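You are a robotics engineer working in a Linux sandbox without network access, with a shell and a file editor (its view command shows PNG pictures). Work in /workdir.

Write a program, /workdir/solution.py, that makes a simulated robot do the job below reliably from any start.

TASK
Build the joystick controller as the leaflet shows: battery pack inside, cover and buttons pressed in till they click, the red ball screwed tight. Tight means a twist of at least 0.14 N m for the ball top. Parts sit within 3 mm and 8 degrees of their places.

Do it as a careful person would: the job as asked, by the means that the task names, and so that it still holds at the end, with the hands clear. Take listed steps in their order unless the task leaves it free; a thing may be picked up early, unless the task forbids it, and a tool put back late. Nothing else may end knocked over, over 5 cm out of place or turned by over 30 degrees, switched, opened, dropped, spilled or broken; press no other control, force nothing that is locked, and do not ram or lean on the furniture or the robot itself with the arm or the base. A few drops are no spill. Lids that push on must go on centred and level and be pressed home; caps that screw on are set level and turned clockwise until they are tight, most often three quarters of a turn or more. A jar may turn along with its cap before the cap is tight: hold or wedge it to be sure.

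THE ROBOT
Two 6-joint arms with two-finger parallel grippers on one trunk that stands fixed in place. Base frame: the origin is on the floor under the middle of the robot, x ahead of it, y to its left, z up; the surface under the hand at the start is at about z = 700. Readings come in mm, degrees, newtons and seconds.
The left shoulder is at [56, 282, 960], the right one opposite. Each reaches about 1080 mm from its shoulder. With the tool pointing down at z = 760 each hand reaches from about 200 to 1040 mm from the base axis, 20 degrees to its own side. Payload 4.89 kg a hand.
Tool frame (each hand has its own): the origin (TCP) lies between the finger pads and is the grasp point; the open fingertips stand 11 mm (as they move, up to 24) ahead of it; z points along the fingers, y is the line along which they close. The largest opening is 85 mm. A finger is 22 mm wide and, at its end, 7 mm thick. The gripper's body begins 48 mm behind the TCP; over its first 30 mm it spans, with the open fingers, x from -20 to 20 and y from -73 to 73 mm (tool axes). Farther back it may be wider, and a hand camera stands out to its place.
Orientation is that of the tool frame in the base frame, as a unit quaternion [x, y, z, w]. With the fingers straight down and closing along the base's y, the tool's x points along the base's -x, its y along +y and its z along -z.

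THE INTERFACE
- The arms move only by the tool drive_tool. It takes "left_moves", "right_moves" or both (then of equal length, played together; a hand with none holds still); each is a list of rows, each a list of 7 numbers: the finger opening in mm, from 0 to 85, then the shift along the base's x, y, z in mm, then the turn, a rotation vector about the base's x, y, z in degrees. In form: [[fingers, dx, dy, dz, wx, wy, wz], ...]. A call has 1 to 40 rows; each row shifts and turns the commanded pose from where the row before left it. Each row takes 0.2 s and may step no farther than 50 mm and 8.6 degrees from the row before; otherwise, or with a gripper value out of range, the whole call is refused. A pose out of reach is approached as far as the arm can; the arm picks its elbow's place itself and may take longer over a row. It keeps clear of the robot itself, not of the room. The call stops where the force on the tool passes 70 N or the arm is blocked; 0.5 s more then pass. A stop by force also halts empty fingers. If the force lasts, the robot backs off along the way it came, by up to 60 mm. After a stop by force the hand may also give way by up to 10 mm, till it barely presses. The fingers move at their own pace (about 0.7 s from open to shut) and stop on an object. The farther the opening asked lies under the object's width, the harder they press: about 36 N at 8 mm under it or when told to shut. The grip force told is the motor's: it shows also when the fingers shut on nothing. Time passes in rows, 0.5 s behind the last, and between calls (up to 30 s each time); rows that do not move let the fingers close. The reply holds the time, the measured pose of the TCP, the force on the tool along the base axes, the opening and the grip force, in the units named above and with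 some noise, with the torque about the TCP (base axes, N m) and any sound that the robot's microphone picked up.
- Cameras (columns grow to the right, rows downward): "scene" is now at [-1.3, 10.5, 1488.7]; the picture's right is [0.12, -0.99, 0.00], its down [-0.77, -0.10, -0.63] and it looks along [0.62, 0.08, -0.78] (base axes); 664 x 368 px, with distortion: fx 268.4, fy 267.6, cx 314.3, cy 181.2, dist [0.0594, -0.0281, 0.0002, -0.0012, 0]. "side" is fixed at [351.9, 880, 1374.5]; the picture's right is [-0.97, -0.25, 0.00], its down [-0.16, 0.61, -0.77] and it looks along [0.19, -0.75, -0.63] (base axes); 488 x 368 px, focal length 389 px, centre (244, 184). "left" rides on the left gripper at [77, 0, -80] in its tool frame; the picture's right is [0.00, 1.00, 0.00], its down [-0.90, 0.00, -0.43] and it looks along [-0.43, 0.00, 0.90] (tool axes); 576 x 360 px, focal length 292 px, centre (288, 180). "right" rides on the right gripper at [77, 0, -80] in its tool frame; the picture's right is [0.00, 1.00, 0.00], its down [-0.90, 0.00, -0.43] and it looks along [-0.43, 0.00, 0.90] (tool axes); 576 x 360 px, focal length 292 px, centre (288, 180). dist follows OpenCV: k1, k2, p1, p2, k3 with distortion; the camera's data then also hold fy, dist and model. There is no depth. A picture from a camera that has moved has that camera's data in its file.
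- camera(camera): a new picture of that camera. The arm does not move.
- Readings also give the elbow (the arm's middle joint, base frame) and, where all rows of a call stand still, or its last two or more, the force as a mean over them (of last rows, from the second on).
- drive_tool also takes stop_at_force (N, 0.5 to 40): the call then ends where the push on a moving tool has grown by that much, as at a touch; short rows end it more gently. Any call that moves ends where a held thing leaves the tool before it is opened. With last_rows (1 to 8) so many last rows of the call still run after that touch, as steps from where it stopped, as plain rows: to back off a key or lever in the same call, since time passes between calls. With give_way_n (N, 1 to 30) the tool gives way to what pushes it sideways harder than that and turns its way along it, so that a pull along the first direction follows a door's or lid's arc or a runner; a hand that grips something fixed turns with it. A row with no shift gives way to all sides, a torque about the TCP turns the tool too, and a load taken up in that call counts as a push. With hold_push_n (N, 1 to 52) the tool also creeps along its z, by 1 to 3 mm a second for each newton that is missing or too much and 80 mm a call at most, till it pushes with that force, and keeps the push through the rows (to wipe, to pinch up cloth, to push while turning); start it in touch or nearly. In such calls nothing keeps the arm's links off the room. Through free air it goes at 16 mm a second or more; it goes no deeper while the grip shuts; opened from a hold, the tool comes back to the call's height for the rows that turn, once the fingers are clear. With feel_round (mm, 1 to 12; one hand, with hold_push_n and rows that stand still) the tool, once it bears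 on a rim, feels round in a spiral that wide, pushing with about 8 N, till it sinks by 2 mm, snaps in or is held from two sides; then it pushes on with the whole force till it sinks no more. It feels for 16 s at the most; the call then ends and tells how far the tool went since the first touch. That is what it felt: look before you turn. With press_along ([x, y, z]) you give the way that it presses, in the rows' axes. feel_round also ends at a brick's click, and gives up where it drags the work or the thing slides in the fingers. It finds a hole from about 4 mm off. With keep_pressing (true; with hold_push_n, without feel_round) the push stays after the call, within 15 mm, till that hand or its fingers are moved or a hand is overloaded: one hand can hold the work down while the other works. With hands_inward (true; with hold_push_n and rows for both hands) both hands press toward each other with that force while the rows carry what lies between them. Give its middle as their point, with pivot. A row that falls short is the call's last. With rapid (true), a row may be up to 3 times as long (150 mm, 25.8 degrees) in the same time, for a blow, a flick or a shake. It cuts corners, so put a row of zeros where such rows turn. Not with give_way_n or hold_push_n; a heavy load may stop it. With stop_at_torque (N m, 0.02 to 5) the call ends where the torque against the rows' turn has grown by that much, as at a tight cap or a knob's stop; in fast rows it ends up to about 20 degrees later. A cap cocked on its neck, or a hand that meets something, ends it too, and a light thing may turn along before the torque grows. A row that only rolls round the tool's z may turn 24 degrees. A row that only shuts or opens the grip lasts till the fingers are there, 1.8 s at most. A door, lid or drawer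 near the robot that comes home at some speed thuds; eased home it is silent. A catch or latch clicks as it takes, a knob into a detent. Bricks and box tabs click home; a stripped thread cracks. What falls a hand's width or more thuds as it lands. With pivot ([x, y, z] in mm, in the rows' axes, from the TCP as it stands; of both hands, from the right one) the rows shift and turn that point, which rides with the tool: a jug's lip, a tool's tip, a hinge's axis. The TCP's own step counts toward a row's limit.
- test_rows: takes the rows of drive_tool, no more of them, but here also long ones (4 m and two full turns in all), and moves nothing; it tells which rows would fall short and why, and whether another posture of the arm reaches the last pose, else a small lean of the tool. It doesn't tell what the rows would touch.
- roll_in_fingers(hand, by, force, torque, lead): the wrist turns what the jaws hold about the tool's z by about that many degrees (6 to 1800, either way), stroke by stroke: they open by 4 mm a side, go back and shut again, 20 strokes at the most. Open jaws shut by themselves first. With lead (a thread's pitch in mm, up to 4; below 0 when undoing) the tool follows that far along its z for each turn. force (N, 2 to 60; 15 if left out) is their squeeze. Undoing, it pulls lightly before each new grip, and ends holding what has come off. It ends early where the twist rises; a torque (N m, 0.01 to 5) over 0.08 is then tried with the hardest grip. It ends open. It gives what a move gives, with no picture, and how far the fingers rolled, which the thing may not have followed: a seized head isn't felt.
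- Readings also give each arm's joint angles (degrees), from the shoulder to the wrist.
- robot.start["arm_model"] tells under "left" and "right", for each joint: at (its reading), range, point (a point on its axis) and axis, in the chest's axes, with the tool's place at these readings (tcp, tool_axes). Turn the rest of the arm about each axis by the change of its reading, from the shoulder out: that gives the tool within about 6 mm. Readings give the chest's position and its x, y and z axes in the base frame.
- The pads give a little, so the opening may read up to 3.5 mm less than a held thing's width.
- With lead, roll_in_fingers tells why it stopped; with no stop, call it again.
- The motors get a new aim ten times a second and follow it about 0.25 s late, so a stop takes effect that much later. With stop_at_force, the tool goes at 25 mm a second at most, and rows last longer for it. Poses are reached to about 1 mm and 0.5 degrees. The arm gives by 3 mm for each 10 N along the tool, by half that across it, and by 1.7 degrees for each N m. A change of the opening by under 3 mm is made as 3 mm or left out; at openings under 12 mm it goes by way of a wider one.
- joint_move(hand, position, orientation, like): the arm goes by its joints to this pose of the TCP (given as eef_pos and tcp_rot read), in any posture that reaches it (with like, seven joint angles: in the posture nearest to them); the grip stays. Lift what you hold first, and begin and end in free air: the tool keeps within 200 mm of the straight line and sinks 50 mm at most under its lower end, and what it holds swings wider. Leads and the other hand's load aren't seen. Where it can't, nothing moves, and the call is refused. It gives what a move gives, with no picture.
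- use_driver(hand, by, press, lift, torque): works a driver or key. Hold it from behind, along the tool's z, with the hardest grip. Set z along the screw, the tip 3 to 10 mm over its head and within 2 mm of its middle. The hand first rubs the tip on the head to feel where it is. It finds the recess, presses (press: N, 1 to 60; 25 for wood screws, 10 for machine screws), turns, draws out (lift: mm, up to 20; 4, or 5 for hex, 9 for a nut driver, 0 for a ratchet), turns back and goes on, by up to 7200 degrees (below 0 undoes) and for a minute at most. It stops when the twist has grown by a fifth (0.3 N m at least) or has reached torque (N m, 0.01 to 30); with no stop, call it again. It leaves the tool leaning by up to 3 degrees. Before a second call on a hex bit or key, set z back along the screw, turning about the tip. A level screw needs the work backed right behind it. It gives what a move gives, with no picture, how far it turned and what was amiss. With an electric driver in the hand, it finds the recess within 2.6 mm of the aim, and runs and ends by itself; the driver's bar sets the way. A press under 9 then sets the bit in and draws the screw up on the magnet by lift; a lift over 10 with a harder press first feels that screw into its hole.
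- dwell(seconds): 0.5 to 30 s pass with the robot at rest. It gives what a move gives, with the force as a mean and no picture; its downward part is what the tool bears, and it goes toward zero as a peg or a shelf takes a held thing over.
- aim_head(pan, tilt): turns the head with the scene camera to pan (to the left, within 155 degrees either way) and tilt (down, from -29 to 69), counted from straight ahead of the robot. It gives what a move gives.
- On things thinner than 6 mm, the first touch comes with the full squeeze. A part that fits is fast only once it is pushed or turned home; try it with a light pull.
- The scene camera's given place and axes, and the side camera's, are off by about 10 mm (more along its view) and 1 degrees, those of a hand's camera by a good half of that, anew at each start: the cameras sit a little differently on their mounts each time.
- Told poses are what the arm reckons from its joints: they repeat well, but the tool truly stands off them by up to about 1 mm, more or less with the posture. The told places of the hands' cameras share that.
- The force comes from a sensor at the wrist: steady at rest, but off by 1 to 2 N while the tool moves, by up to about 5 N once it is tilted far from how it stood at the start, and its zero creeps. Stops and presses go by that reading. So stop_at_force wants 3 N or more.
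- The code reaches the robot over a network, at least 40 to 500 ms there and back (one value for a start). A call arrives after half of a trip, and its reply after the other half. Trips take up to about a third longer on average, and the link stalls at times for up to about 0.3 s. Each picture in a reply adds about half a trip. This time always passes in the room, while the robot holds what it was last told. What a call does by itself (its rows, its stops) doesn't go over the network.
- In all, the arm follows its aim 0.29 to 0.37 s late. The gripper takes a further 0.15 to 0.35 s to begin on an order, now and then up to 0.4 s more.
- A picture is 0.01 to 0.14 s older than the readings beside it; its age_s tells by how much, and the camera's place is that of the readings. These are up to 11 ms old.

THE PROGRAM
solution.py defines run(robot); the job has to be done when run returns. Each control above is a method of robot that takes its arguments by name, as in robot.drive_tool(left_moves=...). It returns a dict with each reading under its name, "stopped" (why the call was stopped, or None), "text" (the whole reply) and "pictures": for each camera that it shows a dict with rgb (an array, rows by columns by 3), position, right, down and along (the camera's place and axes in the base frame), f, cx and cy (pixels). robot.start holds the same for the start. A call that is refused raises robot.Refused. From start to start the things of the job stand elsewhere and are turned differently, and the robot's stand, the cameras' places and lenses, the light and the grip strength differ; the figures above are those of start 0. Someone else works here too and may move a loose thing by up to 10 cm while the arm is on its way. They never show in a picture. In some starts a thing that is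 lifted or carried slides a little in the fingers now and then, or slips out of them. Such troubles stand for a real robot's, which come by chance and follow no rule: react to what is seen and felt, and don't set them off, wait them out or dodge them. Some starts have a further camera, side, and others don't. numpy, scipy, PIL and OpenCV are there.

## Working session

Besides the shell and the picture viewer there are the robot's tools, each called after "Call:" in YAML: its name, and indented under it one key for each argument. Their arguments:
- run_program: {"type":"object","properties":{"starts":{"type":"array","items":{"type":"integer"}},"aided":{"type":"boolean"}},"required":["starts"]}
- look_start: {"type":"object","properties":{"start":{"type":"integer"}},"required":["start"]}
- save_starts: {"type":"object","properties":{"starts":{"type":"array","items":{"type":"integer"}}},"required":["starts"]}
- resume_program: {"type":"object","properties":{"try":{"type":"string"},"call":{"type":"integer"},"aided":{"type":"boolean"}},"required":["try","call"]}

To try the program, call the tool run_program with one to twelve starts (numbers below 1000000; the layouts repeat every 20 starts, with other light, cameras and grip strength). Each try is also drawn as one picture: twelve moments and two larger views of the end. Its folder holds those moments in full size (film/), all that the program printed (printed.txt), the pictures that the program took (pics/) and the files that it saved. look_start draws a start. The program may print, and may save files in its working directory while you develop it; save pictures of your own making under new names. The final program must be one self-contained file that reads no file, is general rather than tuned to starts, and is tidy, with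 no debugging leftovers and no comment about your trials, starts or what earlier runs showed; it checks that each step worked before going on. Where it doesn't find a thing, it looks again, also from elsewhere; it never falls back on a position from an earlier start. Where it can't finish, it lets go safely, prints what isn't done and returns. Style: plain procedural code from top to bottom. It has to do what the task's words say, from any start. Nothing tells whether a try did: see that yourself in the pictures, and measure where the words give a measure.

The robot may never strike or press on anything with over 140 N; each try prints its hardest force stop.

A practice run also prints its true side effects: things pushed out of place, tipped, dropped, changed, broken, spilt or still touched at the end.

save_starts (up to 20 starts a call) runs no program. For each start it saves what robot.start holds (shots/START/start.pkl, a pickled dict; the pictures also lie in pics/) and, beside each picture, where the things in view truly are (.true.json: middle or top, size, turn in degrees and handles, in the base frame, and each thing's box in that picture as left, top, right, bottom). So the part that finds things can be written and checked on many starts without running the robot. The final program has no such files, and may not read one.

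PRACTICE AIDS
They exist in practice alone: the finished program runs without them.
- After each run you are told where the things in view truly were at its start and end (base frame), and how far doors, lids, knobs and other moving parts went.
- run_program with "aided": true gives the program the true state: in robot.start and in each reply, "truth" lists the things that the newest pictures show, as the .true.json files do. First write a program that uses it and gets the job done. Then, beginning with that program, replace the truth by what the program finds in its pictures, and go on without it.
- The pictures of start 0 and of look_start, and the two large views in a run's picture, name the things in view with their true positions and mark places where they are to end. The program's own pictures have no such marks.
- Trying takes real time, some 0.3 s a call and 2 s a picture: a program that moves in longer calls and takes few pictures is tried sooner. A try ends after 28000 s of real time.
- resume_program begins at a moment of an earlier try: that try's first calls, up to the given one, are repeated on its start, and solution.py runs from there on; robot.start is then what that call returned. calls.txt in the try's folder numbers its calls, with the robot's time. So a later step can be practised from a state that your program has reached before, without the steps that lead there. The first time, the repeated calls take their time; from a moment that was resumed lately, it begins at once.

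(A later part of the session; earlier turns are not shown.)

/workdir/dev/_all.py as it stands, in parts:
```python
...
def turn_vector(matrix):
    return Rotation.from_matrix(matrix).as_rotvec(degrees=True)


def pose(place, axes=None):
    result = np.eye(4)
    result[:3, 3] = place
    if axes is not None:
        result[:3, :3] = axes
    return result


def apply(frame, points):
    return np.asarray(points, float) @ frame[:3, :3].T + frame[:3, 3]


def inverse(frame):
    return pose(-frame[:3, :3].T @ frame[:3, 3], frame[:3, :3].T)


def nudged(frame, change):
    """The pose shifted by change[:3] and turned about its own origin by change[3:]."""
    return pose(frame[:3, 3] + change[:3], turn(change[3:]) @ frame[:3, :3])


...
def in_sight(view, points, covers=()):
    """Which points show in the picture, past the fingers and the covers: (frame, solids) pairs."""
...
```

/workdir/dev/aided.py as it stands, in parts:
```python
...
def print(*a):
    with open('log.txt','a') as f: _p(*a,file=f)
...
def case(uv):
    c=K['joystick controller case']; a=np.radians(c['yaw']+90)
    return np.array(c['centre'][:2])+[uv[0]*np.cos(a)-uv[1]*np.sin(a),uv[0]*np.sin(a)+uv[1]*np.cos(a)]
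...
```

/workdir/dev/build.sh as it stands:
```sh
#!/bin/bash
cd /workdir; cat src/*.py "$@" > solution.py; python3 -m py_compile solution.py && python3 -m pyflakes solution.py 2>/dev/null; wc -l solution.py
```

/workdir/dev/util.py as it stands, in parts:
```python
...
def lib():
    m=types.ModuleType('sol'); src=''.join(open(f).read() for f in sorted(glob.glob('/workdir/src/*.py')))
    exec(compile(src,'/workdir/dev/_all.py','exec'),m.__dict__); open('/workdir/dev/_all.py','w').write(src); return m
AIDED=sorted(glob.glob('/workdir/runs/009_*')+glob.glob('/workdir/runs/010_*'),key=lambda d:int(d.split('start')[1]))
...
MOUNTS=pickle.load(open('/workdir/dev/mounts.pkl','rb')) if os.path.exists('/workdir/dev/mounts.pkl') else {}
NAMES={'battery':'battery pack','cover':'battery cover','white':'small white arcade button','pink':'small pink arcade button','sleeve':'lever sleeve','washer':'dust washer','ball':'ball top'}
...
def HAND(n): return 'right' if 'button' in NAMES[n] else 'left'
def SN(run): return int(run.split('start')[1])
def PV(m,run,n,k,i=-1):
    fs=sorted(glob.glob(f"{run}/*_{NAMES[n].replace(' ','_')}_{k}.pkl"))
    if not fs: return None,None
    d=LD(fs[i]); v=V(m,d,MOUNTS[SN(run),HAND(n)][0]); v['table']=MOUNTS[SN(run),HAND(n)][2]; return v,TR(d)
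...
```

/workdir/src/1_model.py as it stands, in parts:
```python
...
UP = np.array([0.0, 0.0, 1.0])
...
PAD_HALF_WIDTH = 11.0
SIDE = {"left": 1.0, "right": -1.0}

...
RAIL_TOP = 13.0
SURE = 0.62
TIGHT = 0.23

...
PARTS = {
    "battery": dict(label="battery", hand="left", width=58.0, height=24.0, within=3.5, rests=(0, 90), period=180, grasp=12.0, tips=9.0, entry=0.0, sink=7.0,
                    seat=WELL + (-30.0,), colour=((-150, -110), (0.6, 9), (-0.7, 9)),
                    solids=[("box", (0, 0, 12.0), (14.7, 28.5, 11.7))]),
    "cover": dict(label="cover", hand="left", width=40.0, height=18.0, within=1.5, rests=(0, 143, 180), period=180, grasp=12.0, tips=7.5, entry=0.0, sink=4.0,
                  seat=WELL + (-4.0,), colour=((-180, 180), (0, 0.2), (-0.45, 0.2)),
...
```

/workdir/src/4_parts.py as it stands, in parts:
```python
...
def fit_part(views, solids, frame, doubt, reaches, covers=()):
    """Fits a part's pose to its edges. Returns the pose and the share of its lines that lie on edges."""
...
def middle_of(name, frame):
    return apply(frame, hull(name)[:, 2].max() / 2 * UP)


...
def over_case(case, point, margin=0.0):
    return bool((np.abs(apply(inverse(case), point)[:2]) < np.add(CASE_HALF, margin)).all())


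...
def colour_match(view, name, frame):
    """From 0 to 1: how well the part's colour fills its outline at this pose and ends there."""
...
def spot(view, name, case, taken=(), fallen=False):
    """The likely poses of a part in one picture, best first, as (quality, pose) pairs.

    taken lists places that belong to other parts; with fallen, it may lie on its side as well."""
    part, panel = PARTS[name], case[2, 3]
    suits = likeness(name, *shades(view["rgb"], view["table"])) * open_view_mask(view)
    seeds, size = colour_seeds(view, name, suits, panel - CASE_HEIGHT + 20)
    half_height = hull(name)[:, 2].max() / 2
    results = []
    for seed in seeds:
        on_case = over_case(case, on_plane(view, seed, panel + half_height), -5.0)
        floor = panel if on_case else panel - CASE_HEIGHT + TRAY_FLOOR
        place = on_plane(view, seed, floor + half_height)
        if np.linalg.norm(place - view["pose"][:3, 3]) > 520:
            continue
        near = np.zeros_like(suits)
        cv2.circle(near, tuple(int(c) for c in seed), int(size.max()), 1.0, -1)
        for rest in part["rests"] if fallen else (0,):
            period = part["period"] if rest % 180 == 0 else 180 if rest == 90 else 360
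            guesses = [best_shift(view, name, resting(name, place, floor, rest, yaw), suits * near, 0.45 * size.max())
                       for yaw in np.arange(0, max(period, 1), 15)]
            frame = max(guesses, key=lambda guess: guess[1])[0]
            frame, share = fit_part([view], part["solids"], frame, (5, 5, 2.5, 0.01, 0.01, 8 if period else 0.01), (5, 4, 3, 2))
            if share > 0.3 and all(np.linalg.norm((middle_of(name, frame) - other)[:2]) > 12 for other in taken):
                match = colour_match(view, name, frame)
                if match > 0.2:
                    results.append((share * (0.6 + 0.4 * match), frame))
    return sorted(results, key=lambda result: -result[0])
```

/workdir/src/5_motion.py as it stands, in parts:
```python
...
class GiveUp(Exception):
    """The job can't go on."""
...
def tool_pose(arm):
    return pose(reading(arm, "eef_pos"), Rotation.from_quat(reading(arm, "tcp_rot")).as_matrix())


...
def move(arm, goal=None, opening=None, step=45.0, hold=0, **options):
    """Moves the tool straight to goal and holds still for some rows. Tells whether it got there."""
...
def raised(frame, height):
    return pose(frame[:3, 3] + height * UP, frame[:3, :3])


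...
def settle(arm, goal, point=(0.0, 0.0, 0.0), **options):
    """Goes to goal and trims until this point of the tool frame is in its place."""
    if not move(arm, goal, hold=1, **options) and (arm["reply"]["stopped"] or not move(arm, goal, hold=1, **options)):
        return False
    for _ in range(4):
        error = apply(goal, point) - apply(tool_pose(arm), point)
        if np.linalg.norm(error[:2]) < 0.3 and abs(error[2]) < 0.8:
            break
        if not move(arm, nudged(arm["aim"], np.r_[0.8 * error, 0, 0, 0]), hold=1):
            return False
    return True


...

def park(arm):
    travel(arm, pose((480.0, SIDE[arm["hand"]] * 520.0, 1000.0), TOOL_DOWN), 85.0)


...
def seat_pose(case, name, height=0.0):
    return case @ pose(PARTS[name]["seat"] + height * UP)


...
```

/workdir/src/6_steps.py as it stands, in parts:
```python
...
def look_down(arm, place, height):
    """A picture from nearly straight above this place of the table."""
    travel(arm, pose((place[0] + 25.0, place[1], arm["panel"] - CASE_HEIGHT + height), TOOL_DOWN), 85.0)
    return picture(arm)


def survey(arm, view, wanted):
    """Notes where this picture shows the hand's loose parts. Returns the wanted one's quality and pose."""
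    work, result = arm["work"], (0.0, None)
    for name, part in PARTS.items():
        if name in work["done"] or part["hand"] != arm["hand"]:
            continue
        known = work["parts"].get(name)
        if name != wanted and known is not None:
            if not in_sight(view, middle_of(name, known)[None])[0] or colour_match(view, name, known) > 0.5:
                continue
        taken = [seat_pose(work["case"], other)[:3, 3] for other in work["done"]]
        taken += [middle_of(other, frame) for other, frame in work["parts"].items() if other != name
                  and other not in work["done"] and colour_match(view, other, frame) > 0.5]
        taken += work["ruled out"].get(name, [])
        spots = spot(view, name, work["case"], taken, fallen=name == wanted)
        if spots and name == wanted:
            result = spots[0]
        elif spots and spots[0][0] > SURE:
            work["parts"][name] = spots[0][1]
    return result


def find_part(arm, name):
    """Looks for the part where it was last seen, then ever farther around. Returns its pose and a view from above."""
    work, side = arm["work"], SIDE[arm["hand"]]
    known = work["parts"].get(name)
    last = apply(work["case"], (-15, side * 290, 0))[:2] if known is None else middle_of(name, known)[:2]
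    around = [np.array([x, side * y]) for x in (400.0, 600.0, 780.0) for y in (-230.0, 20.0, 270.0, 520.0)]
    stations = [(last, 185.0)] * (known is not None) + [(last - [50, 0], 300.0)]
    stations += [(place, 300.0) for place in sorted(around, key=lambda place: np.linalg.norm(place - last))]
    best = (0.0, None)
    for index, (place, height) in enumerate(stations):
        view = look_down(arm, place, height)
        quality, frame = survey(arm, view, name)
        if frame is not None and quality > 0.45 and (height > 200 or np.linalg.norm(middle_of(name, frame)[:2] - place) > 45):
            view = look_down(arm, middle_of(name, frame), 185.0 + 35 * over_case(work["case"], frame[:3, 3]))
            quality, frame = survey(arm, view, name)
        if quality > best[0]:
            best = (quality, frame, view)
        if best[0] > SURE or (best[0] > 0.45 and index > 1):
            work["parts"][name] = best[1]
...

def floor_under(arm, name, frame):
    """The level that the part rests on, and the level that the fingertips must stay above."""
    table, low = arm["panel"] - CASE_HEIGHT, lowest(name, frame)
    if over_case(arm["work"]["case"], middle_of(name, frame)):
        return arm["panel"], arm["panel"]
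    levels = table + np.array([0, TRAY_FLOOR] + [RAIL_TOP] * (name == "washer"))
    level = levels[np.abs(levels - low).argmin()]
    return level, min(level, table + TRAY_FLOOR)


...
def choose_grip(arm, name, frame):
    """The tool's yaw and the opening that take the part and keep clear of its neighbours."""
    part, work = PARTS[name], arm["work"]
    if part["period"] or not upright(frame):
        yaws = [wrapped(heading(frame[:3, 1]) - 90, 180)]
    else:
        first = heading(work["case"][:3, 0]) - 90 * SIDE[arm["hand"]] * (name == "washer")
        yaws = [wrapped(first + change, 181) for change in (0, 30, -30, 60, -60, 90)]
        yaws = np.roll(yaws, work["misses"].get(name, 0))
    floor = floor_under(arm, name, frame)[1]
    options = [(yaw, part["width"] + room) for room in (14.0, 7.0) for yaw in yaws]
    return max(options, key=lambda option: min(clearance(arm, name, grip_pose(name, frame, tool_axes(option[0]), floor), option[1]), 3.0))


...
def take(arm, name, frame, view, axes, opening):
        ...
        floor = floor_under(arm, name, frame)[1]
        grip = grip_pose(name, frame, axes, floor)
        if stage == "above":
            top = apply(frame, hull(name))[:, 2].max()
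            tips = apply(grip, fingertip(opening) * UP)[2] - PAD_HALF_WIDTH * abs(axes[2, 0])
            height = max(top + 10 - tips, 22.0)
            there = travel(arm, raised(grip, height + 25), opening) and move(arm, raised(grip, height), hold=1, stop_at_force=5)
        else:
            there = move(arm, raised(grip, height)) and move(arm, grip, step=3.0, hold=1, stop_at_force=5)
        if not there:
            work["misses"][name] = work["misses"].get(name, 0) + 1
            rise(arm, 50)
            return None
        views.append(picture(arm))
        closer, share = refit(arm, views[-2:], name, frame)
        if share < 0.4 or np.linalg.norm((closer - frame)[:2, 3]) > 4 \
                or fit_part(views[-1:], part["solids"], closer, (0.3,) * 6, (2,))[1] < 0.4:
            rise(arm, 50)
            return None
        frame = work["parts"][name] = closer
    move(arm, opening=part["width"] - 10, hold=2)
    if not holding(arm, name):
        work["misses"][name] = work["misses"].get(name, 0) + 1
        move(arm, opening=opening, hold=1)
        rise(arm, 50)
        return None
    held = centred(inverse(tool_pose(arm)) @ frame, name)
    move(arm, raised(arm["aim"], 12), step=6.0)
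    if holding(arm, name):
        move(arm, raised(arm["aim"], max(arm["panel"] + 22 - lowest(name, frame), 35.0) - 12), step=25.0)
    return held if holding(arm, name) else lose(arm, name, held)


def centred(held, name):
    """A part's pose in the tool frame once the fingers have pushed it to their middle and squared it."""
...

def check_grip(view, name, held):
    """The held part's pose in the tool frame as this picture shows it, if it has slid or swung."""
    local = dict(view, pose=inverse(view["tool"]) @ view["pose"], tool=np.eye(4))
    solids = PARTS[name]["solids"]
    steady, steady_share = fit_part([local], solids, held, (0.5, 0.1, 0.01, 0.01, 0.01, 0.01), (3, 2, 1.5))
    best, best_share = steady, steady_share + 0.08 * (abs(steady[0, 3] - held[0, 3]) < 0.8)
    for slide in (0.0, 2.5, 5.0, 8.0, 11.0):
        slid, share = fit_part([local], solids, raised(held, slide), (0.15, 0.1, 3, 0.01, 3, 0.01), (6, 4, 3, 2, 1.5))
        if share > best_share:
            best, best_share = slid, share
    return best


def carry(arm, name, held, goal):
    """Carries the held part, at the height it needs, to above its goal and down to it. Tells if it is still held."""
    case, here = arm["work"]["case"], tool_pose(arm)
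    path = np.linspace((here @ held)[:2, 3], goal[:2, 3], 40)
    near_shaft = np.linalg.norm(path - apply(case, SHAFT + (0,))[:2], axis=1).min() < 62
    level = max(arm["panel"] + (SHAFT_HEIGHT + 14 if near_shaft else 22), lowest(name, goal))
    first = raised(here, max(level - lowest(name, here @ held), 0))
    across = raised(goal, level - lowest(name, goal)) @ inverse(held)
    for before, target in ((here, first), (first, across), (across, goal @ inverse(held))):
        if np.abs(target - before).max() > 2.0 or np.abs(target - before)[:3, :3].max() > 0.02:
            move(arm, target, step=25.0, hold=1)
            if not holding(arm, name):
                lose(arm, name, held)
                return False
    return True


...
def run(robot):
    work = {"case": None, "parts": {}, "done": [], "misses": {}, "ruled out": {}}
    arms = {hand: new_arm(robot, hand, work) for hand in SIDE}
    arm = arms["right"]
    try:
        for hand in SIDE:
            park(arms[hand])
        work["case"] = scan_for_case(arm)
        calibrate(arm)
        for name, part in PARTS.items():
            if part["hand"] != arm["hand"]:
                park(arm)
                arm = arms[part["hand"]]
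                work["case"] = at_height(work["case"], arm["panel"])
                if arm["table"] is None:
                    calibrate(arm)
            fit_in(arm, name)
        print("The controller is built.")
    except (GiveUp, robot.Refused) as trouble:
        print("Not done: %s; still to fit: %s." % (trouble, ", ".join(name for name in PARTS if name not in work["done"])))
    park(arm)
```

```bash
cd /workdir; L=runs/012_start1/log.txt; grep -n "fit_in" $L | head -30; awk '/> fit_in +battery/,/< fit_in/' $L | cut -c1-190; awk '/> fit_in +sleeve/,/< fit_in/' $L | head -50 | cut -c1-190
```

```text
36: > fit_in  battery
91: < fit_in = None
92: > fit_in  cover
146: < fit_in = None
149: > fit_in  white
203: < fit_in = None
204: > fit_in  pink
252: < fit_in = None
253: > fit_in  red
306: < fit_in = None
307: > fit_in  yellow
356: < fit_in = None
357: > fit_in  green
405: < fit_in = None
406: > fit_in  blue
457: < fit_in = None
458: > fit_in  orange
511: < fit_in = None
512: > fit_in  teal
563: < fit_in = None
566: > fit_in  sleeve
 > fit_in  battery
  > find_part  battery
   . drive l (85.0, array([-30.5, 254.1,  66. ,   4.7,   4.1,  84.9]))  at [649.5, 291.1, 1000.0] F [0.1, -0.7, 0.2] w 85.3 t 45.3
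   picture 11
   < survey battery = (0.99, P[690.8 275.5 703.9] z[ 0. -0.  1.] y0.3)
   . drive l (85.0, array([  66.4,  -14.8, -115. ,    0. ,    0. ,    0. ]))  at [715.4, 276.4, 884.6] F [-0.1, -0.1, 0.1] w 85.3 t 47.8
   picture 12
   < survey battery = (0.96, P[690.5 275.4 703.4] z[0. 0. 1.] y0.1)
  < find_part = (P[690.5 275.4 703.4] z[0. 0. 1.] y0.1, view12)
  < choose_grip battery = (0.06, 72.00)
  > take  battery P[690.5 275.4 703.4] z[0. 0. 1.] y0.1 view12 arr 72.00
   . drive l (72.0, array([-25.3,  -0. , -14. ,   0. ,   0. ,   0.1]))  at [690.8, 275.9, 870.7] F [0.3, -0.5, 0.0] w 72.4 t 50.0
   . drive l (72.0, array([  0. ,   0. , -92.2,   0. ,   0. ,   0. ]))  at [690.2, 276.3, 778.7] F [0.2, -0.4, 0.6] w 72.4 t 51.5
   . drive l (72.0, array([  0.,   0., -25.,   0.,   0.,   0.])) {'stop_at_force': 5} at [690.4, 276.5, 753.9] F [0.1, -0.3, 0.4] w 72.4 t 53.4
   picture 13
   < refit battery = (P[690.3 275.4 705.1] z[ 0. -0.  1.] y0.0, 0.87)
   . drive l (72.0, array([-0.2,  0. ,  1.7,  0. ,  0. ,  0. ]))  at [690.6, 276.4, 756.1] F [0.1, -0.2, 0.0] w 72.4 t 54.5
   . drive l (72.0, array([  0.,   0., -22.,   0.,   0.,   0.])) {'stop_at_force': 5} at [690.3, 276.4, 733.3] F [0.1, -0.5, 0.4] w 72.4 t 57.0
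   picture 14
   < refit battery = (P[690.3 275.4 705.1] z[-0. -0.  1.] y0.1, 0.78)
   . drive l (48.0, array([0., 0., 0., 0., 0., 0.]))  at [690.3, 276.4, 733.5] F [0.2, -0.4, 0.9] w 58.1 t 59.0
   . drive l (48.0, array([ 0.,  0., 12.,  0.,  0.,  0.]))  at [690.3, 276.4, 745.0] F [0.1, -0.5, -1.2] w 58.1 t 60.1
   . drive l (48.0, array([ 0. ,  0. , 57.7,  0. ,  0. ,  0. ]))  at [690.6, 276.4, 803.0] F [0.2, 0.1, -0.9] w 58.1 t 61.4
  < take = P[-0.  -0.  28.4] z[ 0.  0. -1.] y0.0
  > lead_in  battery P[-0.  -0.  28.4] z[ 0.  0. -1.] y0.0
   > carry  battery P[-0.  -0.  28.4] z[ 0.  0. -1.] y0.0 P[758.1  70.5 775.1] z[0. 0. 1.] y0.2
    . drive l (48.0, array([  67.8, -205. ,    0.2,   -0. ,    0.1,    0.1]))  at [757.1, 70.5, 803.0] F [-0.2, 0.3, -0.7] w 58.1 t 64.1
   < carry = True
   picture 15
   < check_grip battery = P[ 0.1  0.  29.5] z[-0.05  0.   -1.  ] y-0.0
     case P[689.9   0.  753.1] z[0. 0. 1.] y0.1 share 0.97
   < track_case = True
   . drive l (48.0, array([ -1.9,  -0.3, -17.9,   0. ,  -3.3,  -0. ]))  at [756.0, 70.8, 784.8] F [-0.1, 0.0, -0.2] w 58.1 t 66.1
   . drive l (48.0, array([ 0.1, -0.5,  0.6,  0. ,  0. ,  0. ]))  at [756.1, 70.7, 784.9] F [-0.2, -0.1, -0.2] w 58.1 t 67.2
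   . drive l (48.0, array([ 0. , -0.4,  0.5,  0. ,  0. ,  0. ]))  at [755.8, 69.7, 785.7] F [-0.1, 0.0, -0.6] w 58.1 t 68.4
   . drive l (48.0, array([ 0.3,  0.4, -0.1,  0. ,  0. ,  0. ]))  at [757.0, 70.3, 785.5] F [-0.3, 0.0, -0.5] w 58.1 t 69.5
   . drive l (48.0, array([-0.7, -0.1,  0.1,  0. ,  0. ,  0. ]))  at [755.7, 69.7, 786.1] F [-0.2, 0.0, -0.5] w 58.1 t 70.6
   . drive l (48.0, array([  0.,   0., -10.,   0.,   0.,   0.])) {'stop_at_force': 4} at [755.5, 69.9, 782.4] F [0.2, -0.2, 0.7] w 58.1 t 72.3
   . drive l (48.0, array([0., 0., 0., 0., 0., 0.])) {'hold_push_n': 5, 'feel_round': 2.5} at [756.4, 70.4, 772.9] F [0.1, -0.1, 0.0] w 58.1 t 76.3 the left tool went since the first touch: 
  < lead_in = True
  . drive l (64.0, array([0., 0., 0., 0., 0., 0.]))  at [756.4, 70.4, 772.9] F [-0.1, -0.2, 0.2] w 64.0 t 77.8
  . drive l (64.0, array([ 0.,  0., 30.,  0.,  0.,  0.]))  at [756.6, 70.3, 803.2] F [0.0, 0.0, -0.1] w 64.0 t 78.9
  > press_home  battery
   . drive l (0.0, array([ 1.3, -0.2, -9.6,  0. ,  0. ,  0. ]))  at [757.7, 69.9, 793.0] F [0.1, 0.0, 0.2] w 0.0 t 80.7
   . drive l (0.0, array([  0.,   0., -25.,   0.,   0.,   0.])) {'stop_at_force': 4} at [758.0, 69.6, 771.0] F [0.1, -0.2, 0.1] w 0.0 t 84.2
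   . drive l (0.0, array([0., 0., 0., 0., 0., 0.])) {'hold_push_n': 8} at [758.1, 69.6, 770.9] F [-1.8, 0.8, 8.1] w 0.0 t 85.9
   . drive l (0.0, array([ 0.,  0., 45.,  0.,  0.,  0.]))  at [758.3, 69.5, 812.6] F [0.0, -0.5, -0.4] w 0.0 t 87.2
   . drive l (0.0, array([-0.2,  0.1,  3.3,  0. ,  0.1,  0. ]))  at [757.6, 70.1, 815.7] F [0.0, -0.3, -0.5] w 0.0 t 88.2
  < press_home = True
  > sits  battery
   . drive l (60.0, array([-0.4,  0.6,  2.2,  0. ,  3.1,  0. ]))  at [757.5, 70.7, 817.7] F [0.2, -0.2, -0.3] w 60.5 t 89.3
   picture 16
     case P[690.1  -0.1 753.1] z[0. 0. 1.] y0.2 share 1.00
   < track_case = True
  < sits = -1.79
 < fit_in = None
 > fit_in  sleeve
  > find_part  sleeve
   . drive l (85.0, array([ 169.6, -229.6,    0.1,    0. ,    0. ,    0. ]))  at [648.9, 291.5, 999.5] F [0.2, 0.0, 0.2] w 85.3 t 485.8
   picture 63
   < survey sleeve = (0.46, P[605.2  79.1 712.2] z[-0.  1.  0.] y-269.8)
   . drive l (85.0, array([ -19.4, -194.9,  -80. ,    0. ,    0. ,    0. ]))  at [628.7, 96.2, 919.8] F [0.3, 0.3, 0.5] w 85.3 t 488.1
   picture 64
   < survey sleeve = (0.51, P[ 856.4 -215.7  712.7] z[-0.02  1.   -0.  ] y-268.8)
   . drive l (85.0, array([ -5.2, 174.4,  80. ,   0. ,   0. ,   0. ]))  at [624.8, 269.3, 998.7] F [0.4, 0.1, 0.2] w 85.3 t 491.5
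   picture 65
   < survey sleeve = (0.63, P[600.3 110.6 711.5] z[1.   0.01 0.  ] y0.5)
   . drive l (85.0, array([  16.7, -159.3,  -80. ,    0. ,    0. ,    0. ]))  at [641.5, 110.7, 919.2] F [0.1, 0.3, 0.2] w 85.3 t 494.4
   picture 66
   < survey sleeve = (0.47, P[738.6  43.8 759.1] z[ 1.  0. -0.] y0.2)
   . drive l (85.0, array([163.3, 159.3,  80. ,   0. ,   0. ,   0. ]))  at [804.5, 271.0, 999.0] F [-0.1, -0.2, -0.2] w 85.3 t 497.3
   picture 67
   < survey sleeve = (0.43, P[771.8  76.6 761. ] z[-0.  1. -0.] y-269.9)
  < find_part = (P[ 856.4 -215.7  712.7] z[-0.02  1.   -0.  ] y-268.8, view64)
  > turn_over  sleeve P[ 856.4 -215.7  712.7] z[-0.02  1.   -0.  ] y-268.8 view64
   < choose_grip sleeve = (-88.78, 28.00)
   > take  sleeve P[ 856.4 -215.7  712.7] z[-0.02  1.   -0.  ] y-268.8 view64 arr 28.00
    . drive l (28.0, array([  50.9, -463.7, -129. ,    0. ,    0. ,  -88.8]))  at [837.7, -43.0, 910.9] F [0.3, 0.4, 0.1] w 27.5 t 500.2 left hand out of reach, approached as far as the arm 
    . drive l (28.0, array([  18.2, -150.7, -132.4,   -0. ,    0.3,  -28.7]))  at [837.3, -48.6, 904.3] F [0.5, 0.4, 0.4] w 27.5 t 501.1 left hand out of reach, approached as far as the arm 
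    . drive l (28.0, array([  18.6, -145.1, -125.8,    0.2,    0.5,  -27.4]))  at [836.4, -55.4, 898.1] F [0.2, 0.2, 0.6] w 27.5 t 502.4 left hand out of reach, approached as far as the arm 
    . drive l (28.0, array([ 0.,  0., 50.,  0.,  0.,  0.]))  at [834.7, -54.4, 913.4] F [0.2, 0.1, -0.1] w 27.5 t 503.5 left hand out of reach, approached as far as the arm can: row 1 (row 1
    . drive l (28.0, array([ 1.7, -1. , 34.7,  0.1,  0.2,  0. ]))  at [833.6, -53.8, 924.7] F [0.1, 0.3, 0.5] w 27.5 t 504.4 left hand out of reach, approached as far as the arm can: row 1 (
    . drive l (28.0, array([ 2.8, -1.6, 23.4,  0.3,  0.5,  0.1]))  at [832.6, -53.5, 928.9] F [0.2, 0.6, 0.4] w 27.5 t 505.3 left hand out of reach, approached as far as the arm can: row 1 (
   < take = None
  < turn_over = None
  > find_part  sleeve
   . drive l (85.0, array([  48.4, -145.7,  -43.8,   -0.3,    1.8,   62.8]))  at [833.2, -55.9, 927.2] F [0.5, 0.1, 0.6] w 85.3 t 506.9 left hand out of reach, approached as far as the arm c
   . drive l (85.0, array([  47.8, -143.3,  -42.1,   -0.3,    2. ,   61.7]))  at [832.9, -58.2, 926.2] F [0.2, 0.4, 0.6] w 85.3 t 507.8 left hand out of reach, approached as far as the arm c
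   picture 68
   < survey sleeve = (0.37, P[ 854.2 -215.3  712.3] z[0.94 0.33 0.  ] y19.5)
   . drive l (85.0, array([  -1.9, -141. ,   73.9,   -0.3,    2.2,   60.1]))  at [831.2, -60.8, 928.1] F [0.7, 0.3, 0.5] w 85.3 t 509.2 left hand out of reach, approached as far as the arm c
   . drive l (85.0, array([  -0.2, -138.4,   72. ,    0.2,    2.3,   58.7]))  at [830.4, -63.8, 929.0] F [0.3, 0.2, 0.1] w 85.3 t 511.3 left hand out of reach, approached as far as the arm c
   picture 69
   < survey sleeve = (0.43, P[ 960.3 -308.5  712.6] z[-0.74  0.67 -0.  ] y-222.4)
   . drive l (85.0, array([ -25.4, -166.2,   71.1,    0.2,    2.6,   57.4]))  at [829.1, -66.6, 929.8] F [0.2, 0.2, 0.4] w 85.3 t 512.7 left hand out of reach, approached as far as the arm c
   . drive l (85.0, array([ -24.1, -163.4,   70.3,    0.1,    2.7,   55.8]))  at [827.3, -70.2, 931.1] F [0.4, 0.7, 0.2] w 85.3 t 513.6 left hand out of reach, approached as far as the arm c
   picture 70
   < survey sleeve = (0.48, P[ 752.6 -123.6  760.1] z[1. 0. 0.] y0.0)
   . drive l (85.0, array([-33.2, -53.4, -11. ,   0.2,   2.8,  54.9]))  at [812.9, -89.2, 927.3] F [0.4, 0.0, 0.5] w 85.3 t 516.8 left hand out of reach, approached as far as the arm can: ro
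   . drive l (85.0, array([-18.8, -34.4,  -7.2,   0.3,   2.1,  34.1]))  at [805.3, -98.1, 924.7] F [0.3, 0.2, 0.5] w 85.3 t 518.0 left hand out of reach, approached as far as the arm can: ro
   picture 71
   < survey sleeve = (0.48, P[ 857.3 -122.4  712.4] z[-0.01  1.   -0.  ] y-269.6)
  < find_part = (P[ 857.3 -122.4  712.4] z[-0.01  1.   -0.  ] y-269.6, view71)
  > turn_over  sleeve P[ 857.3 -122.4  712.4] z[-0.01  1.   -0.  ] y-269.6 view71
   < choose_grip sleeve = (-89.61, 28.00)
   > take  sleeve P[ 857.3 -122.4  712.4] z[-0.01  1.   -0.  ] y-269.6 view71 arr 28.00
```

```bash
cd /workdir; L=runs/012_start1/log.txt; head -35 $L | grep -v "^ *\. " | cut -c1-170; grep -E "> fit_in|check_grip|< take|feel_round|< sits|snap|stop_at_force': 4" $L | head -90 | cut -c1-210; grep -i -m3 -A3 "first touch" runs/012_start1/calls.txt | cut -c1-400
```

```text
 > scan_for_case 
 < scan_for_case = P[690.2 -13.5 753. ] z[0. 0. 1.] y0.0
 > calibrate 
  picture 1
    case P[699.5  -0.4 750.2] z[0. 0. 1.] y0.6 share 0.99
  picture 2
  picture 3
  picture 4
  picture 5
    case P[690.6  -0.2 753.9] z[0. 0. 1.] y0.3 share 0.99
 < calibrate = None
 > calibrate 
  picture 6
    case P[683.2  -0.4 761.1] z[0. 0. 1.] y-0.2 share 1.00
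  picture 7
  picture 8
  picture 9
  picture 10
    case P[690.3   0.3 753.1] z[0. 0. 1.] y0.2 share 0.99
 < calibrate = None
 > fit_in  battery
  < take = P[-0.  -0.  28.4] z[ 0.  0. -1.] y0.0
   < check_grip battery = P[ 0.1  0.  29.5] z[-0.05  0.   -1.  ] y-0.0
   . drive l (48.0, array([  0.,   0., -10.,   0.,   0.,   0.])) {'stop_at_force': 4} at [755.5, 69.9, 782.4] F [0.2, -0.2, 0.7] w 58.1 t 72.3
   . drive l (48.0, array([0., 0., 0., 0., 0., 0.])) {'hold_push_n': 5, 'feel_round': 2.5} at [756.4, 70.4, 772.9] F [0.1, -0.1, 0.0] w 58.1 t 76.3 the left tool went since the first touch: [0.8, 0.4, -9.4] sto
   . drive l (0.0, array([  0.,   0., -25.,   0.,   0.,   0.])) {'stop_at_force': 4} at [758.0, 69.6, 771.0] F [0.1, -0.2, 0.1] w 0.0 t 84.2
  < sits = -1.79
 > fit_in  cover
  < take = P[ 0.3 -0.  29.7] z[-0.  0. -1.] y0.0
   < check_grip cover = P[-0.4 -0.  29.7] z[-0.  0. -1.] y-0.0
   . drive l (30.0, array([ 0.,  0., -7.,  0.,  0.,  0.])) {'stop_at_force': 4} at [756.8, 69.8, 782.6] F [0.0, 0.1, 0.2] w 40.0 t 119.2
   . drive l (30.0, array([0., 0., 0., 0., 0., 0.])) {'hold_push_n': 5, 'feel_round': 2.5} at [758.0, 70.1, 779.8] F [1.9, 0.2, 0.8] w 40.0 t 127.3 the left tool went since the first touch: [0.9, 0.4, -2.6] sto
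   . drive l (0.0, array([  0.,   0., -25.,   0.,   0.,   0.])) {'stop_at_force': 4} at [757.7, 70.0, 792.1] F [0.1, -0.1, 1.4] w 0.0 t 134.9
   . drive l (0.0, array([0., 0., 0., 0., 0., 0.])) {'hold_push_n': 25} at [758.0, 70.0, 790.8] F [-5.9, 1.9, 24.3] w 0.0 t 138.4 heard: snap
  < sits = 0.23
 > fit_in  white
  < take = P[-0.1 -0.  37.9] z[ 0.  0. -1.] y0.0
   < check_grip white = P[-0.3  0.1 37.9] z[ 0.  0. -1.] y0.0
   . drive r (18.0, array([  0.,   0., -12.,   0.,   0.,   0.])) {'stop_at_force': 4} at [758.6, -45.3, 782.8] F [0.4, -0.4, 0.1] w 27.5 t 179.2
   . drive r (0.0, array([  0.,   0., -25.,   0.,   0.,   0.])) {'stop_at_force': 4} at [759.9, -44.6, 788.7] F [0.2, -0.5, 0.8] w 0.0 t 186.3
   . drive r (0.0, array([0., 0., 0., 0., 0., 0.])) {'hold_push_n': 15} at [760.0, -44.5, 787.2] F [-2.5, -2.1, 13.1] w 0.0 t 188.0 heard: snap
  < sits = 0.62
 > fit_in  pink
  < take = P[-0.3  0.  37. ] z[ 0.01  0.   -1.  ] y0.0
   < check_grip pink = P[-0.4  0.1 37. ] z[ 0.01  0.   -1.  ] y0.0
   . drive r (18.0, array([  0.,   0., -12.,   0.,   0.,   0.])) {'stop_at_force': 4} at [758.7, -95.1, 781.4] F [0.6, -0.4, -0.1] w 27.5 t 215.7
   . drive r (0.0, array([  0.,   0., -25.,   0.,   0.,   0.])) {'stop_at_force': 4} at [758.7, -94.9, 788.6] F [0.2, -0.4, 0.9] w 0.0 t 223.4
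   . drive r (0.0, array([0., 0., 0., 0., 0., 0.])) {'hold_push_n': 15} at [759.4, -94.8, 787.3] F [-4.1, -2.3, 16.3] w 0.0 t 225.1 heard: snap
  < sits = 0.02
 > fit_in  red
  < take = P[ 0.3  0.  38.6] z[ 0.  0. -1.] y0.0
   < check_grip red = P[ 0.2  0.1 38.6] z[ 0.  0. -1.] y0.0
   . drive r (24.0, array([  0.,   0., -12.,   0.,   0.,   0.])) {'stop_at_force': 4} at [693.2, -12.6, 783.6] F [0.5, -0.9, -0.1] w 33.5 t 257.6
   . drive r (0.0, array([  0.,   0., -25.,   0.,   0.,   0.])) {'stop_at_force': 4} at [693.5, -11.8, 788.7] F [0.3, -0.8, 1.0] w 0.0 t 265.7
   . drive r (0.0, array([0., 0., 0., 0., 0., 0.])) {'hold_push_n': 25} at [693.3, -11.9, 787.2] F [-6.8, -4.8, 25.4] w 0.0 t 269.1 heard: snap
  < sits = 0.12
 > fit_in  yellow
  < take = P[ 0.1 -0.  37.5] z[ 0. -0. -1.] y0.0
   < check_grip yellow = P[ 0.2  0.1 37.5] z[ 0.  0. -1.] y-0.0
   . drive r (24.0, array([  0.,   0., -12.,   0.,   0.,   0.])) {'stop_at_force': 4} at [703.3, -56.0, 782.8] F [0.5, -0.8, 0.1] w 33.5 t 298.4
   . drive r (0.0, array([  0.,   0., -25.,   0.,   0.,   0.])) {'stop_at_force': 4} at [703.1, -56.3, 788.5] F [0.8, -0.7, 0.9] w 0.0 t 306.4
   . drive r (0.0, array([0., 0., 0., 0., 0., 0.])) {'hold_push_n': 25} at [703.3, -56.1, 787.2] F [-6.2, -3.9, 25.2] w 0.0 t 309.9 heard: snap
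  < sits = 0.68
 > fit_in  green
  < take = P[-0.2  0.  38.2] z[-0.  0. -1.] y0.0
   < check_grip green = P[-0.2  0.1 38.2] z[ 0.  0. -1.] y-0.0
   . drive r (24.0, array([  0.,   0., -12.,   0.,   0.,   0.])) {'stop_at_force': 4} at [692.7, -99.9, 783.2] F [-0.1, -0.9, 0.2] w 33.5 t 337.2
   . drive r (0.0, array([  0.,   0., -25.,   0.,   0.,   0.])) {'stop_at_force': 4} at [692.6, -99.6, 788.7] F [0.1, -0.6, 1.4] w 0.0 t 344.6
   . drive r (0.0, array([0., 0., 0., 0., 0., 0.])) {'hold_push_n': 15} at [692.5, -99.4, 787.2] F [-4.3, -2.4, 15.3] w 0.0 t 346.3 heard: snap
  < sits = 0.77
 > fit_in  blue
  < take = P[ 0.3 -0.  38.4] z[ 0. -0. -1.] y0.0
   < check_grip blue = P[ 0.1  0.1 38.4] z[ 0.  0. -1.] y-0.0
   . drive r (24.0, array([  0.,   0., -12.,   0.,   0.,   0.])) {'stop_at_force': 4} at [638.9, -12.4, 782.9] F [0.3, -0.6, 0.3] w 33.5 t 377.0
   . drive r (0.0, array([  0.,   0., -25.,   0.,   0.,   0.])) {'stop_at_force': 4} at [638.1, -11.9, 788.5] F [0.0, -0.7, 0.7] w 0.0 t 384.1
   . drive r (0.0, array([0., 0., 0., 0., 0., 0.])) {'hold_push_n': 25} at [638.0, -12.0, 787.4] F [-7.0, -4.9, 22.5] w 0.0 t 387.6 heard: snap
  < sits = 0.11
 > fit_in  orange
  < take = P[-0.9  0.  37.9] z[ 0. -0. -1.] y0.0
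   < check_grip orange = P[-1.   0.1 37.9] z[ 0.  0. -1.] y0.0
   . drive r (24.0, array([  0.,   0., -12.,   0.,   0.,   0.])) {'stop_at_force': 4} at [647.6, -56.1, 782.6] F [-0.1, -0.5, 0.1] w 33.5 t 421.4
   . drive r (0.0, array([  0.,   0., -25.,   0.,   0.,   0.])) {'stop_at_force': 4} at [648.6, -56.3, 788.6] F [0.1, -0.5, 0.9] w 0.0 t 429.5
   . drive r (0.0, array([0., 0., 0., 0., 0., 0.])) {'hold_push_n': 25} at [648.6, -56.4, 787.3] F [-6.8, -2.5, 24.9] w 0.0 t 432.9 heard: snap
  < sits = 0.28
 > fit_in  teal
  < take = P[ 0.5 -0.  37.5] z[-0.  0. -1.] y0.0
   < check_grip teal = P[ 0.7  0.1 37.5] z[ 0.  0. -1.] y-0.0
   . drive r (24.0, array([  0.,   0., -12.,   0.,   0.,   0.])) {'stop_at_force': 4} at [639.6, -100.2, 782.3] F [0.2, -0.2, 0.6] w 33.5 t 461.9
   . drive r (0.0, array([  0.,   0., -25.,   0.,   0.,   0.])) {'stop_at_force': 4} at [639.4, -99.7, 788.5] F [-0.1, -0.3, 1.5] w 0.0 t 469.2
   . drive r (0.0, array([0., 0., 0., 0., 0., 0.])) {'hold_push_n': 35} at [639.1, -99.8, 787.1] F [-9.2, -4.2, 34.7] w 0.0 t 474.3 heard: snap
  < sits = 0.19
 > fit_in  sleeve
   < take = None
   < take = None
   < take = None
   < take = None
   < take = None
   < take = None
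   < take = None
   < take = None
   < take = None
   < take = None
   < take = None
   < take = None
```

```bash
cd /workdir; cat > dev/t10.py <<'E'
import sys; sys.path.insert(0,'dev')
from util import *
m=lib()
def loc(v): return dict(v,pose=m.inverse(v['tool'])@v['pose'],tool=np.eye(4))
for n in ['battery','cover','white','pink','red','yellow','blue','orange','sleeve','washer','ball']:
    out=[]
    for run in AIDED:
        vg,T=PV(m,run,n,'grip'); vn,Tn=PV(m,run,n,'near'); vo,To=PV(m,run,n,'high'); 
        if vg is None or vo is None or T[NAMES[n]]['tilt']>3 or abs(vo['opening']-vg['opening'])>3: continue
        t=T[NAMES[n]]; case=MOUNTS[SN(run),HAND(n)][1]; S=m.PARTS[n]['solids']
        fr=m.pose([t['centre'][0],t['centre'][1],t['foot_top_z'][0]+case[2,3]-753])
        fr,_=m.fit_part([vn],S,fr,(3,3,.01,.01,.01,.01),(4,3,2))
        held=m.centred(m.inverse(vg['tool'])@fr,n)
        D=(0.15,0.1,3,0.01,3,0.01)
        ref,s0=m.fit_part([loc(vg)],S,held,D,(3,2,1.5))
        R=[m.fit_part([loc(vo)],S,m.raised(ref,z),D,(5,3,2,1.5)) for z in (0,2.5,5,8)]
        k=np.argmax([r[1]+0.05*(i==0) for i,r in enumerate(R)]); cur,s1=R[k]
        st0=m.fit_part([loc(vg)],S,held,(1,.1,.01,.01,.01,.01),(3,2,1.5))[0]; st1=m.fit_part([loc(vo)],S,held,(1,.1,.01,.01,.01,.01),(3,2,1.5))[0]
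        g=m.PARTS[n]['grasp']*m.UP
        out.append([SN(run),(m.apply(ref,g)-m.apply(held,g))[2],m.turn_vector(ref[:3,:3]@held[:3,:3].T)[1],(m.apply(cur,g)-m.apply(ref,g))[2],m.turn_vector(cur[:3,:3]@ref[:3,:3].T)[1],s0,s1,st0[0,3]-held[0,3],st1[0,3]-held[0,3]])
    A=np.array(out); print(f'{n:8s} bias z,tilt',A[:,1:3].mean(0),A[:,1:3].std(0),'diff',A[:,3:5].mean(0),A[:,3:5].std(0),'share',A[:,5:7].min(0),'x grip/high',np.median(A[:,7:],0),A[:,7:].std(0))
    for a in A:
        if abs(a[3])>1 or abs(a[4])>2.5: print('      ',a)
E
python3 dev/t10.py
```

```text
battery  bias z,tilt [0.96 1.26] [0.23 0.83] diff [0.2  0.82] [0.2  1.54] share [0.61 0.63] x grip/high [-0.06 -0.09] [0.17 0.17]
       [1.   0.99 0.56 0.44 2.69 0.94 0.85 0.07 0.  ]
       [ 6.    0.61  0.83  0.48  2.71  0.87  0.87 -0.34 -0.47]
       [11.    1.01  1.24 -0.12 -2.67  0.97  0.87 -0.29 -0.2 ]
cover    bias z,tilt [-0.39 -0.23] [0.21 0.49] diff [-0.14 -0.49] [0.22 0.65] share [0.51 0.52] x grip/high [-0.25 -0.07] [0.22 0.24]
white    bias z,tilt [-0.44 -0.22] [0.36 0.38] diff [-0.42 -0.28] [0.44 0.41] share [0.63 0.67] x grip/high [-0.19 -0.32] [0.22 0.34]
       [ 9.   -0.28 -0.35 -1.62  0.3   0.63  0.67 -0.02 -1.33]
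pink     bias z,tilt [-0.39 -0.01] [0.39 0.45] diff [-0.45 -0.67] [0.43 0.59] share [0.52 0.63] x grip/high [-0.34 -0.44] [0.2 0.2]
       [ 5.    0.39  1.13 -1.11 -1.54  0.64  0.67 -0.25 -0.49]
red      bias z,tilt [-0.6  -0.42] [0.17 0.17] diff [-0.18 -0.31] [0.3  0.21] share [0.58 0.58] x grip/high [-0.4  -0.23] [0.13 0.23]
       [ 5.   -0.62 -0.44 -1.09 -0.14  0.62  0.63 -0.42 -1.03]
yellow   bias z,tilt [-0.63 -0.63] [0.3  0.52] diff [-0.39 -0.45] [0.76 0.9 ] share [0.57 0.58] x grip/high [-0.29 -0.34] [0.23 0.23]
       [ 6.   -0.55 -0.22 -1.88 -2.05  0.76  0.75 -0.31 -0.4 ]
       [ 8.   -0.21 -0.43 -1.75 -1.97  0.71  0.68  0.03 -0.21]
blue     bias z,tilt [-0.46 -0.39] [0.18 0.3 ] diff [-0.19 -0.41] [0.16 0.27] share [0.6  0.59] x grip/high [-0.28 -0.22] [0.2  0.21]
orange   bias z,tilt [-0.43 -0.46] [0.27 0.29] diff [-0.11 -0.32] [0.12 0.22] share [0.63 0.59] x grip/high [-0.15 -0.12] [0.21 0.24]
sleeve   bias z,tilt [-0.19 -0.18] [0.35 0.22] diff [-0.21 -0.15] [0.25 0.18] share [0.67 0.74] x grip/high [-0.01 -0.03] [0.24 0.32]
washer   bias z,tilt [-0.14 -0.63] [0.25 0.3 ] diff [-0.2  -0.27] [0.37 0.2 ] share [0.63 0.83] x grip/high [-0.03 -0.07] [0.21 0.27]
       [11.   -0.   -0.8  -1.54 -0.14  0.96  0.94  0.14 -0.55]
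ball     bias z,tilt [-1.47 -5.45] [0.84 2.84] diff [-0.04  0.04] [0.3  1.56] share [0.36 0.47] x grip/high [-0.19  0.45] [0.21 0.19]
       [13.   -0.24 -0.69 -0.12 -3.26  0.67  0.68 -0.1   0.75]
```

```bash
cd /workdir; python3 - <<'E'
p='/workdir/src/6_steps.py'; s=open(p).read()
def sub(a,b,new):
    global s
    i=s.index(a); j=s.index(b,i); s=s[:i]+new+s[j:]
sub('def survey','def floor_under','''def survey(arm, view, wanted):
    """Notes where this picture shows the hand's other loose parts. Returns the wanted one's quality and pose."""
    work, result = arm["work"], (0.0, None)
    seats = [seat_pose(work["case"], name)[:3, 3] for name in work["done"]]
    unmoved = {name: middle_of(name, frame) for name, frame in work["parts"].items()
               if name not in work["done"] and colour_match(view, name, frame) > 0.5}
    for name, part in PARTS.items():
        if name in work["done"] or part["hand"] != arm["hand"]:
            continue
        known = work["parts"].get(name)
        if name != wanted and known is not None and (name in unmoved or not in_sight(view, middle_of(name, known)[None])[0]):
            continue
        taken = seats + work["ruled out"][name] + [place for other, place in unmoved.items() if other != name]
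        spots = [(quality, frame) for quality, frame in spot(view, name, work["case"], taken, name == wanted)
                 if reachable(arm, frame[:3, 3])]
        if spots and name == wanted:
            result = spots[0]
        elif spots and spots[0][0] > SURE:
            work["parts"][name] = spots[0][1]
    return result


def find_part(arm, name):
    """Looks for the part where it was last seen, then ever farther around. Returns its pose and a view from above."""
    work, side = arm["work"], SIDE[arm["hand"]]
    known = work["parts"].get(name)
    last = apply(work["case"], (-40, side * 290, 0))[:2] if known is None else middle_of(name, known)[:2]
    grid = [np.array([x, side * y]) for x in (360.0, 560.0, 760.0) for y in (-250.0, -50.0, 200.0, 480.0)]
    stations = [(last, 185.0)] * (known is not None) + [(last - [60, 0], 300.0)]
    stations += [(place, 300.0) for place in sorted(grid, key=lambda place: np.linalg.norm(place + [40, 0] - last))]
    best = (0.0, None, None)
    for place, height in stations:
        if best[0] > DOUBTFUL and np.linalg.norm(place - last) > 330:
            break
        if not reachable(arm, place + [25, 0]):
            continue
        view = look_down(arm, place, height)
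        quality, frame = survey(arm, view, name)
        if quality > DOUBTFUL - 0.1 and (height > 200 or np.linalg.norm(middle_of(name, frame)[:2] - place) > 45):
            view = look_down(arm, middle_of(name, frame), 185.0 + 35 * over_case(work["case"], frame[:3, 3]))
            quality, frame = survey(arm, view, name)
        if quality > best[0]:
            best = (quality, frame, view)
        if best[0] > SURE:
            break
    if best[0] < DOUBTFUL:
        raise GiveUp("the %s is not to be found" % name)
    if best[0] < SURE:
        work["ruled out"][name].append(middle_of(name, best[1]))
    work["parts"][name] = best[1]
    return best[1:]


''')
sub('def check_grip','def carry','''def check_grip(view, name, held):
    """The held part's pose in the tool frame, changed where this picture shows that it has slid or swung."""
    local = dict(view, pose=inverse(view["tool"]) @ view["pose"], tool=np.eye(4))
    grasp = pose(PARTS[name]["grasp"] * UP)
    solids = [(kind, middle - grasp[:3, 3], size) for kind, middle, size in PARTS[name]["solids"]]
    before = held @ grasp
    swings = (0.0,) if name == "ball" else (0.0, -14.0, 14.0)
    best, best_share = before, 0.3
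    for slide, swing in [(slide, swing) for swing in swings for slide in (0.0, 3.0, 6.0, 9.0, 12.0, -3.0)]:
        now, share = fit_part([local], solids, nudged(before, (0, 0, slide, 0, swing, 0)),
                              (0.2, 0.1, 3, 0.01, 0.01 if name == "ball" else 4, 0.01), (6, 4, 3, 2, 1.5))
        if share > best_share:
            best, best_share = now, share + 0.04
        if best_share > 0.85 * PARTS[name]["clear"]:
            break
    slide, swing = best[2, 3] - before[2, 3], turn_vector(best[:3, :3] @ before[:3, :3].T)[1]
    if abs(swing) > 5:
        return best @ inverse(grasp)
    return raised(held, slide) if slide > 1.0 or slide < -2.5 else held


''')
s=s.replace('''            there = move(arm, raised(grip, height)) and move(arm, grip, step=3.0, hold=1, stop_at_force=5)''','''            if np.linalg.norm(np.cross(grip[:3, 3] - arm["aim"][:3, 3], UP)) > 1.5:
                move(arm, raised(grip, height))
            there = move(arm, grip, step=3.0, hold=1, stop_at_force=5)''')
s=s.replace('''        if share < 0.4 or np.linalg.norm((closer - frame)[:2, 3]) > 4 \\
                or fit_part(views[-1:], part["solids"], closer, (0.3,) * 6, (2,))[1] < 0.4:''','''        newest = fit_part(views[-1:], part["solids"], closer, (0.3,) * 6, (2,))[1]
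        if min(share, newest) < 0.55 * part["clear"] or np.linalg.norm((closer - frame)[:2, 3]) > 4:''')
s=s.replace('''    held = centred(''','''    work["ruled out"][name] = []
    held = centred(''')
s=s.replace('"misses": {}, "ruled out": {}}','"misses": dict.fromkeys(PARTS, 0),\n            "ruled out": {name: [] for name in PARTS}}').replace('work["misses"][name] = work["misses"].get(name, 0) + 1','work["misses"][name] += 1').replace('work["misses"].get(name, 0)','work["misses"][name]')
open(p,'w').write(s)
p='/workdir/src/5_motion.py'; s=open(p).read()
s=s.replace('''def park(arm):''','''def reachable(arm, point):
    return np.hypot(point[0] - ARM_BASE[0], point[1] - SIDE[arm["hand"]] * ARM_BASE[1]) < ARM_REACH


def park(arm):''')
s=s.replace('''    for _ in range(4):
        error = apply(goal, point) - apply(tool_pose(arm), point)
        if np.linalg.norm(error[:2]) < 0.3 and abs(error[2]) < 0.8:''','''    for _ in range(4):
        error = apply(goal, point) - apply(tool_pose(arm), point)
        if np.linalg.norm(error[:2]) < 0.4:''').replace('np.r_[0.8 * error, 0, 0, 0]','np.r_[0.7 * error[:2], 0, 0, 0, 0]')
open(p,'w').write(s)
p='/workdir/src/4_parts.py'; s=open(p).read()
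s=s.replace("results.append((share * (0.6 + 0.4 * match), frame))",'results.append((share / part["clear"] * (0.6 + 0.4 * match) - 0.03 * (rest > 0), frame))')
open(p,'w').write(s)
p='/workdir/src/1_model.py'; s=open(p).read()
s=s.replace("SURE = 0.62\n","SURE = 0.8\nDOUBTFUL = 0.6\n").replace('SIDE = {','ARM_BASE = (60.0, 420.0)\nARM_REACH = 890.0\nSIDE = {')
for k,v in (('button',.75),('battery',.88),('cover',.75),('sleeve',.92),('washer',.9),('ball',.95)): s=s.replace('label="%s",'%k,'label="%s", clear=%s,'%(k,v))
open(p,'w').write(s)
E
cat > dev/only_lever.py <<'E'
_fit_in = fit_in
def fit_in(arm, name):
    if name in ('sleeve', 'washer', 'ball'): _fit_in(arm, name)
for _k in list(PARTS):
    if PARTS[_k]['hand'] == 'right': PARTS[_k] = dict(PARTS[_k], hand='left') if 0 else PARTS[_k]
E
dev/build.sh dev/hook.py dev/only_lever.py
```

```text
1315 solution.py
```

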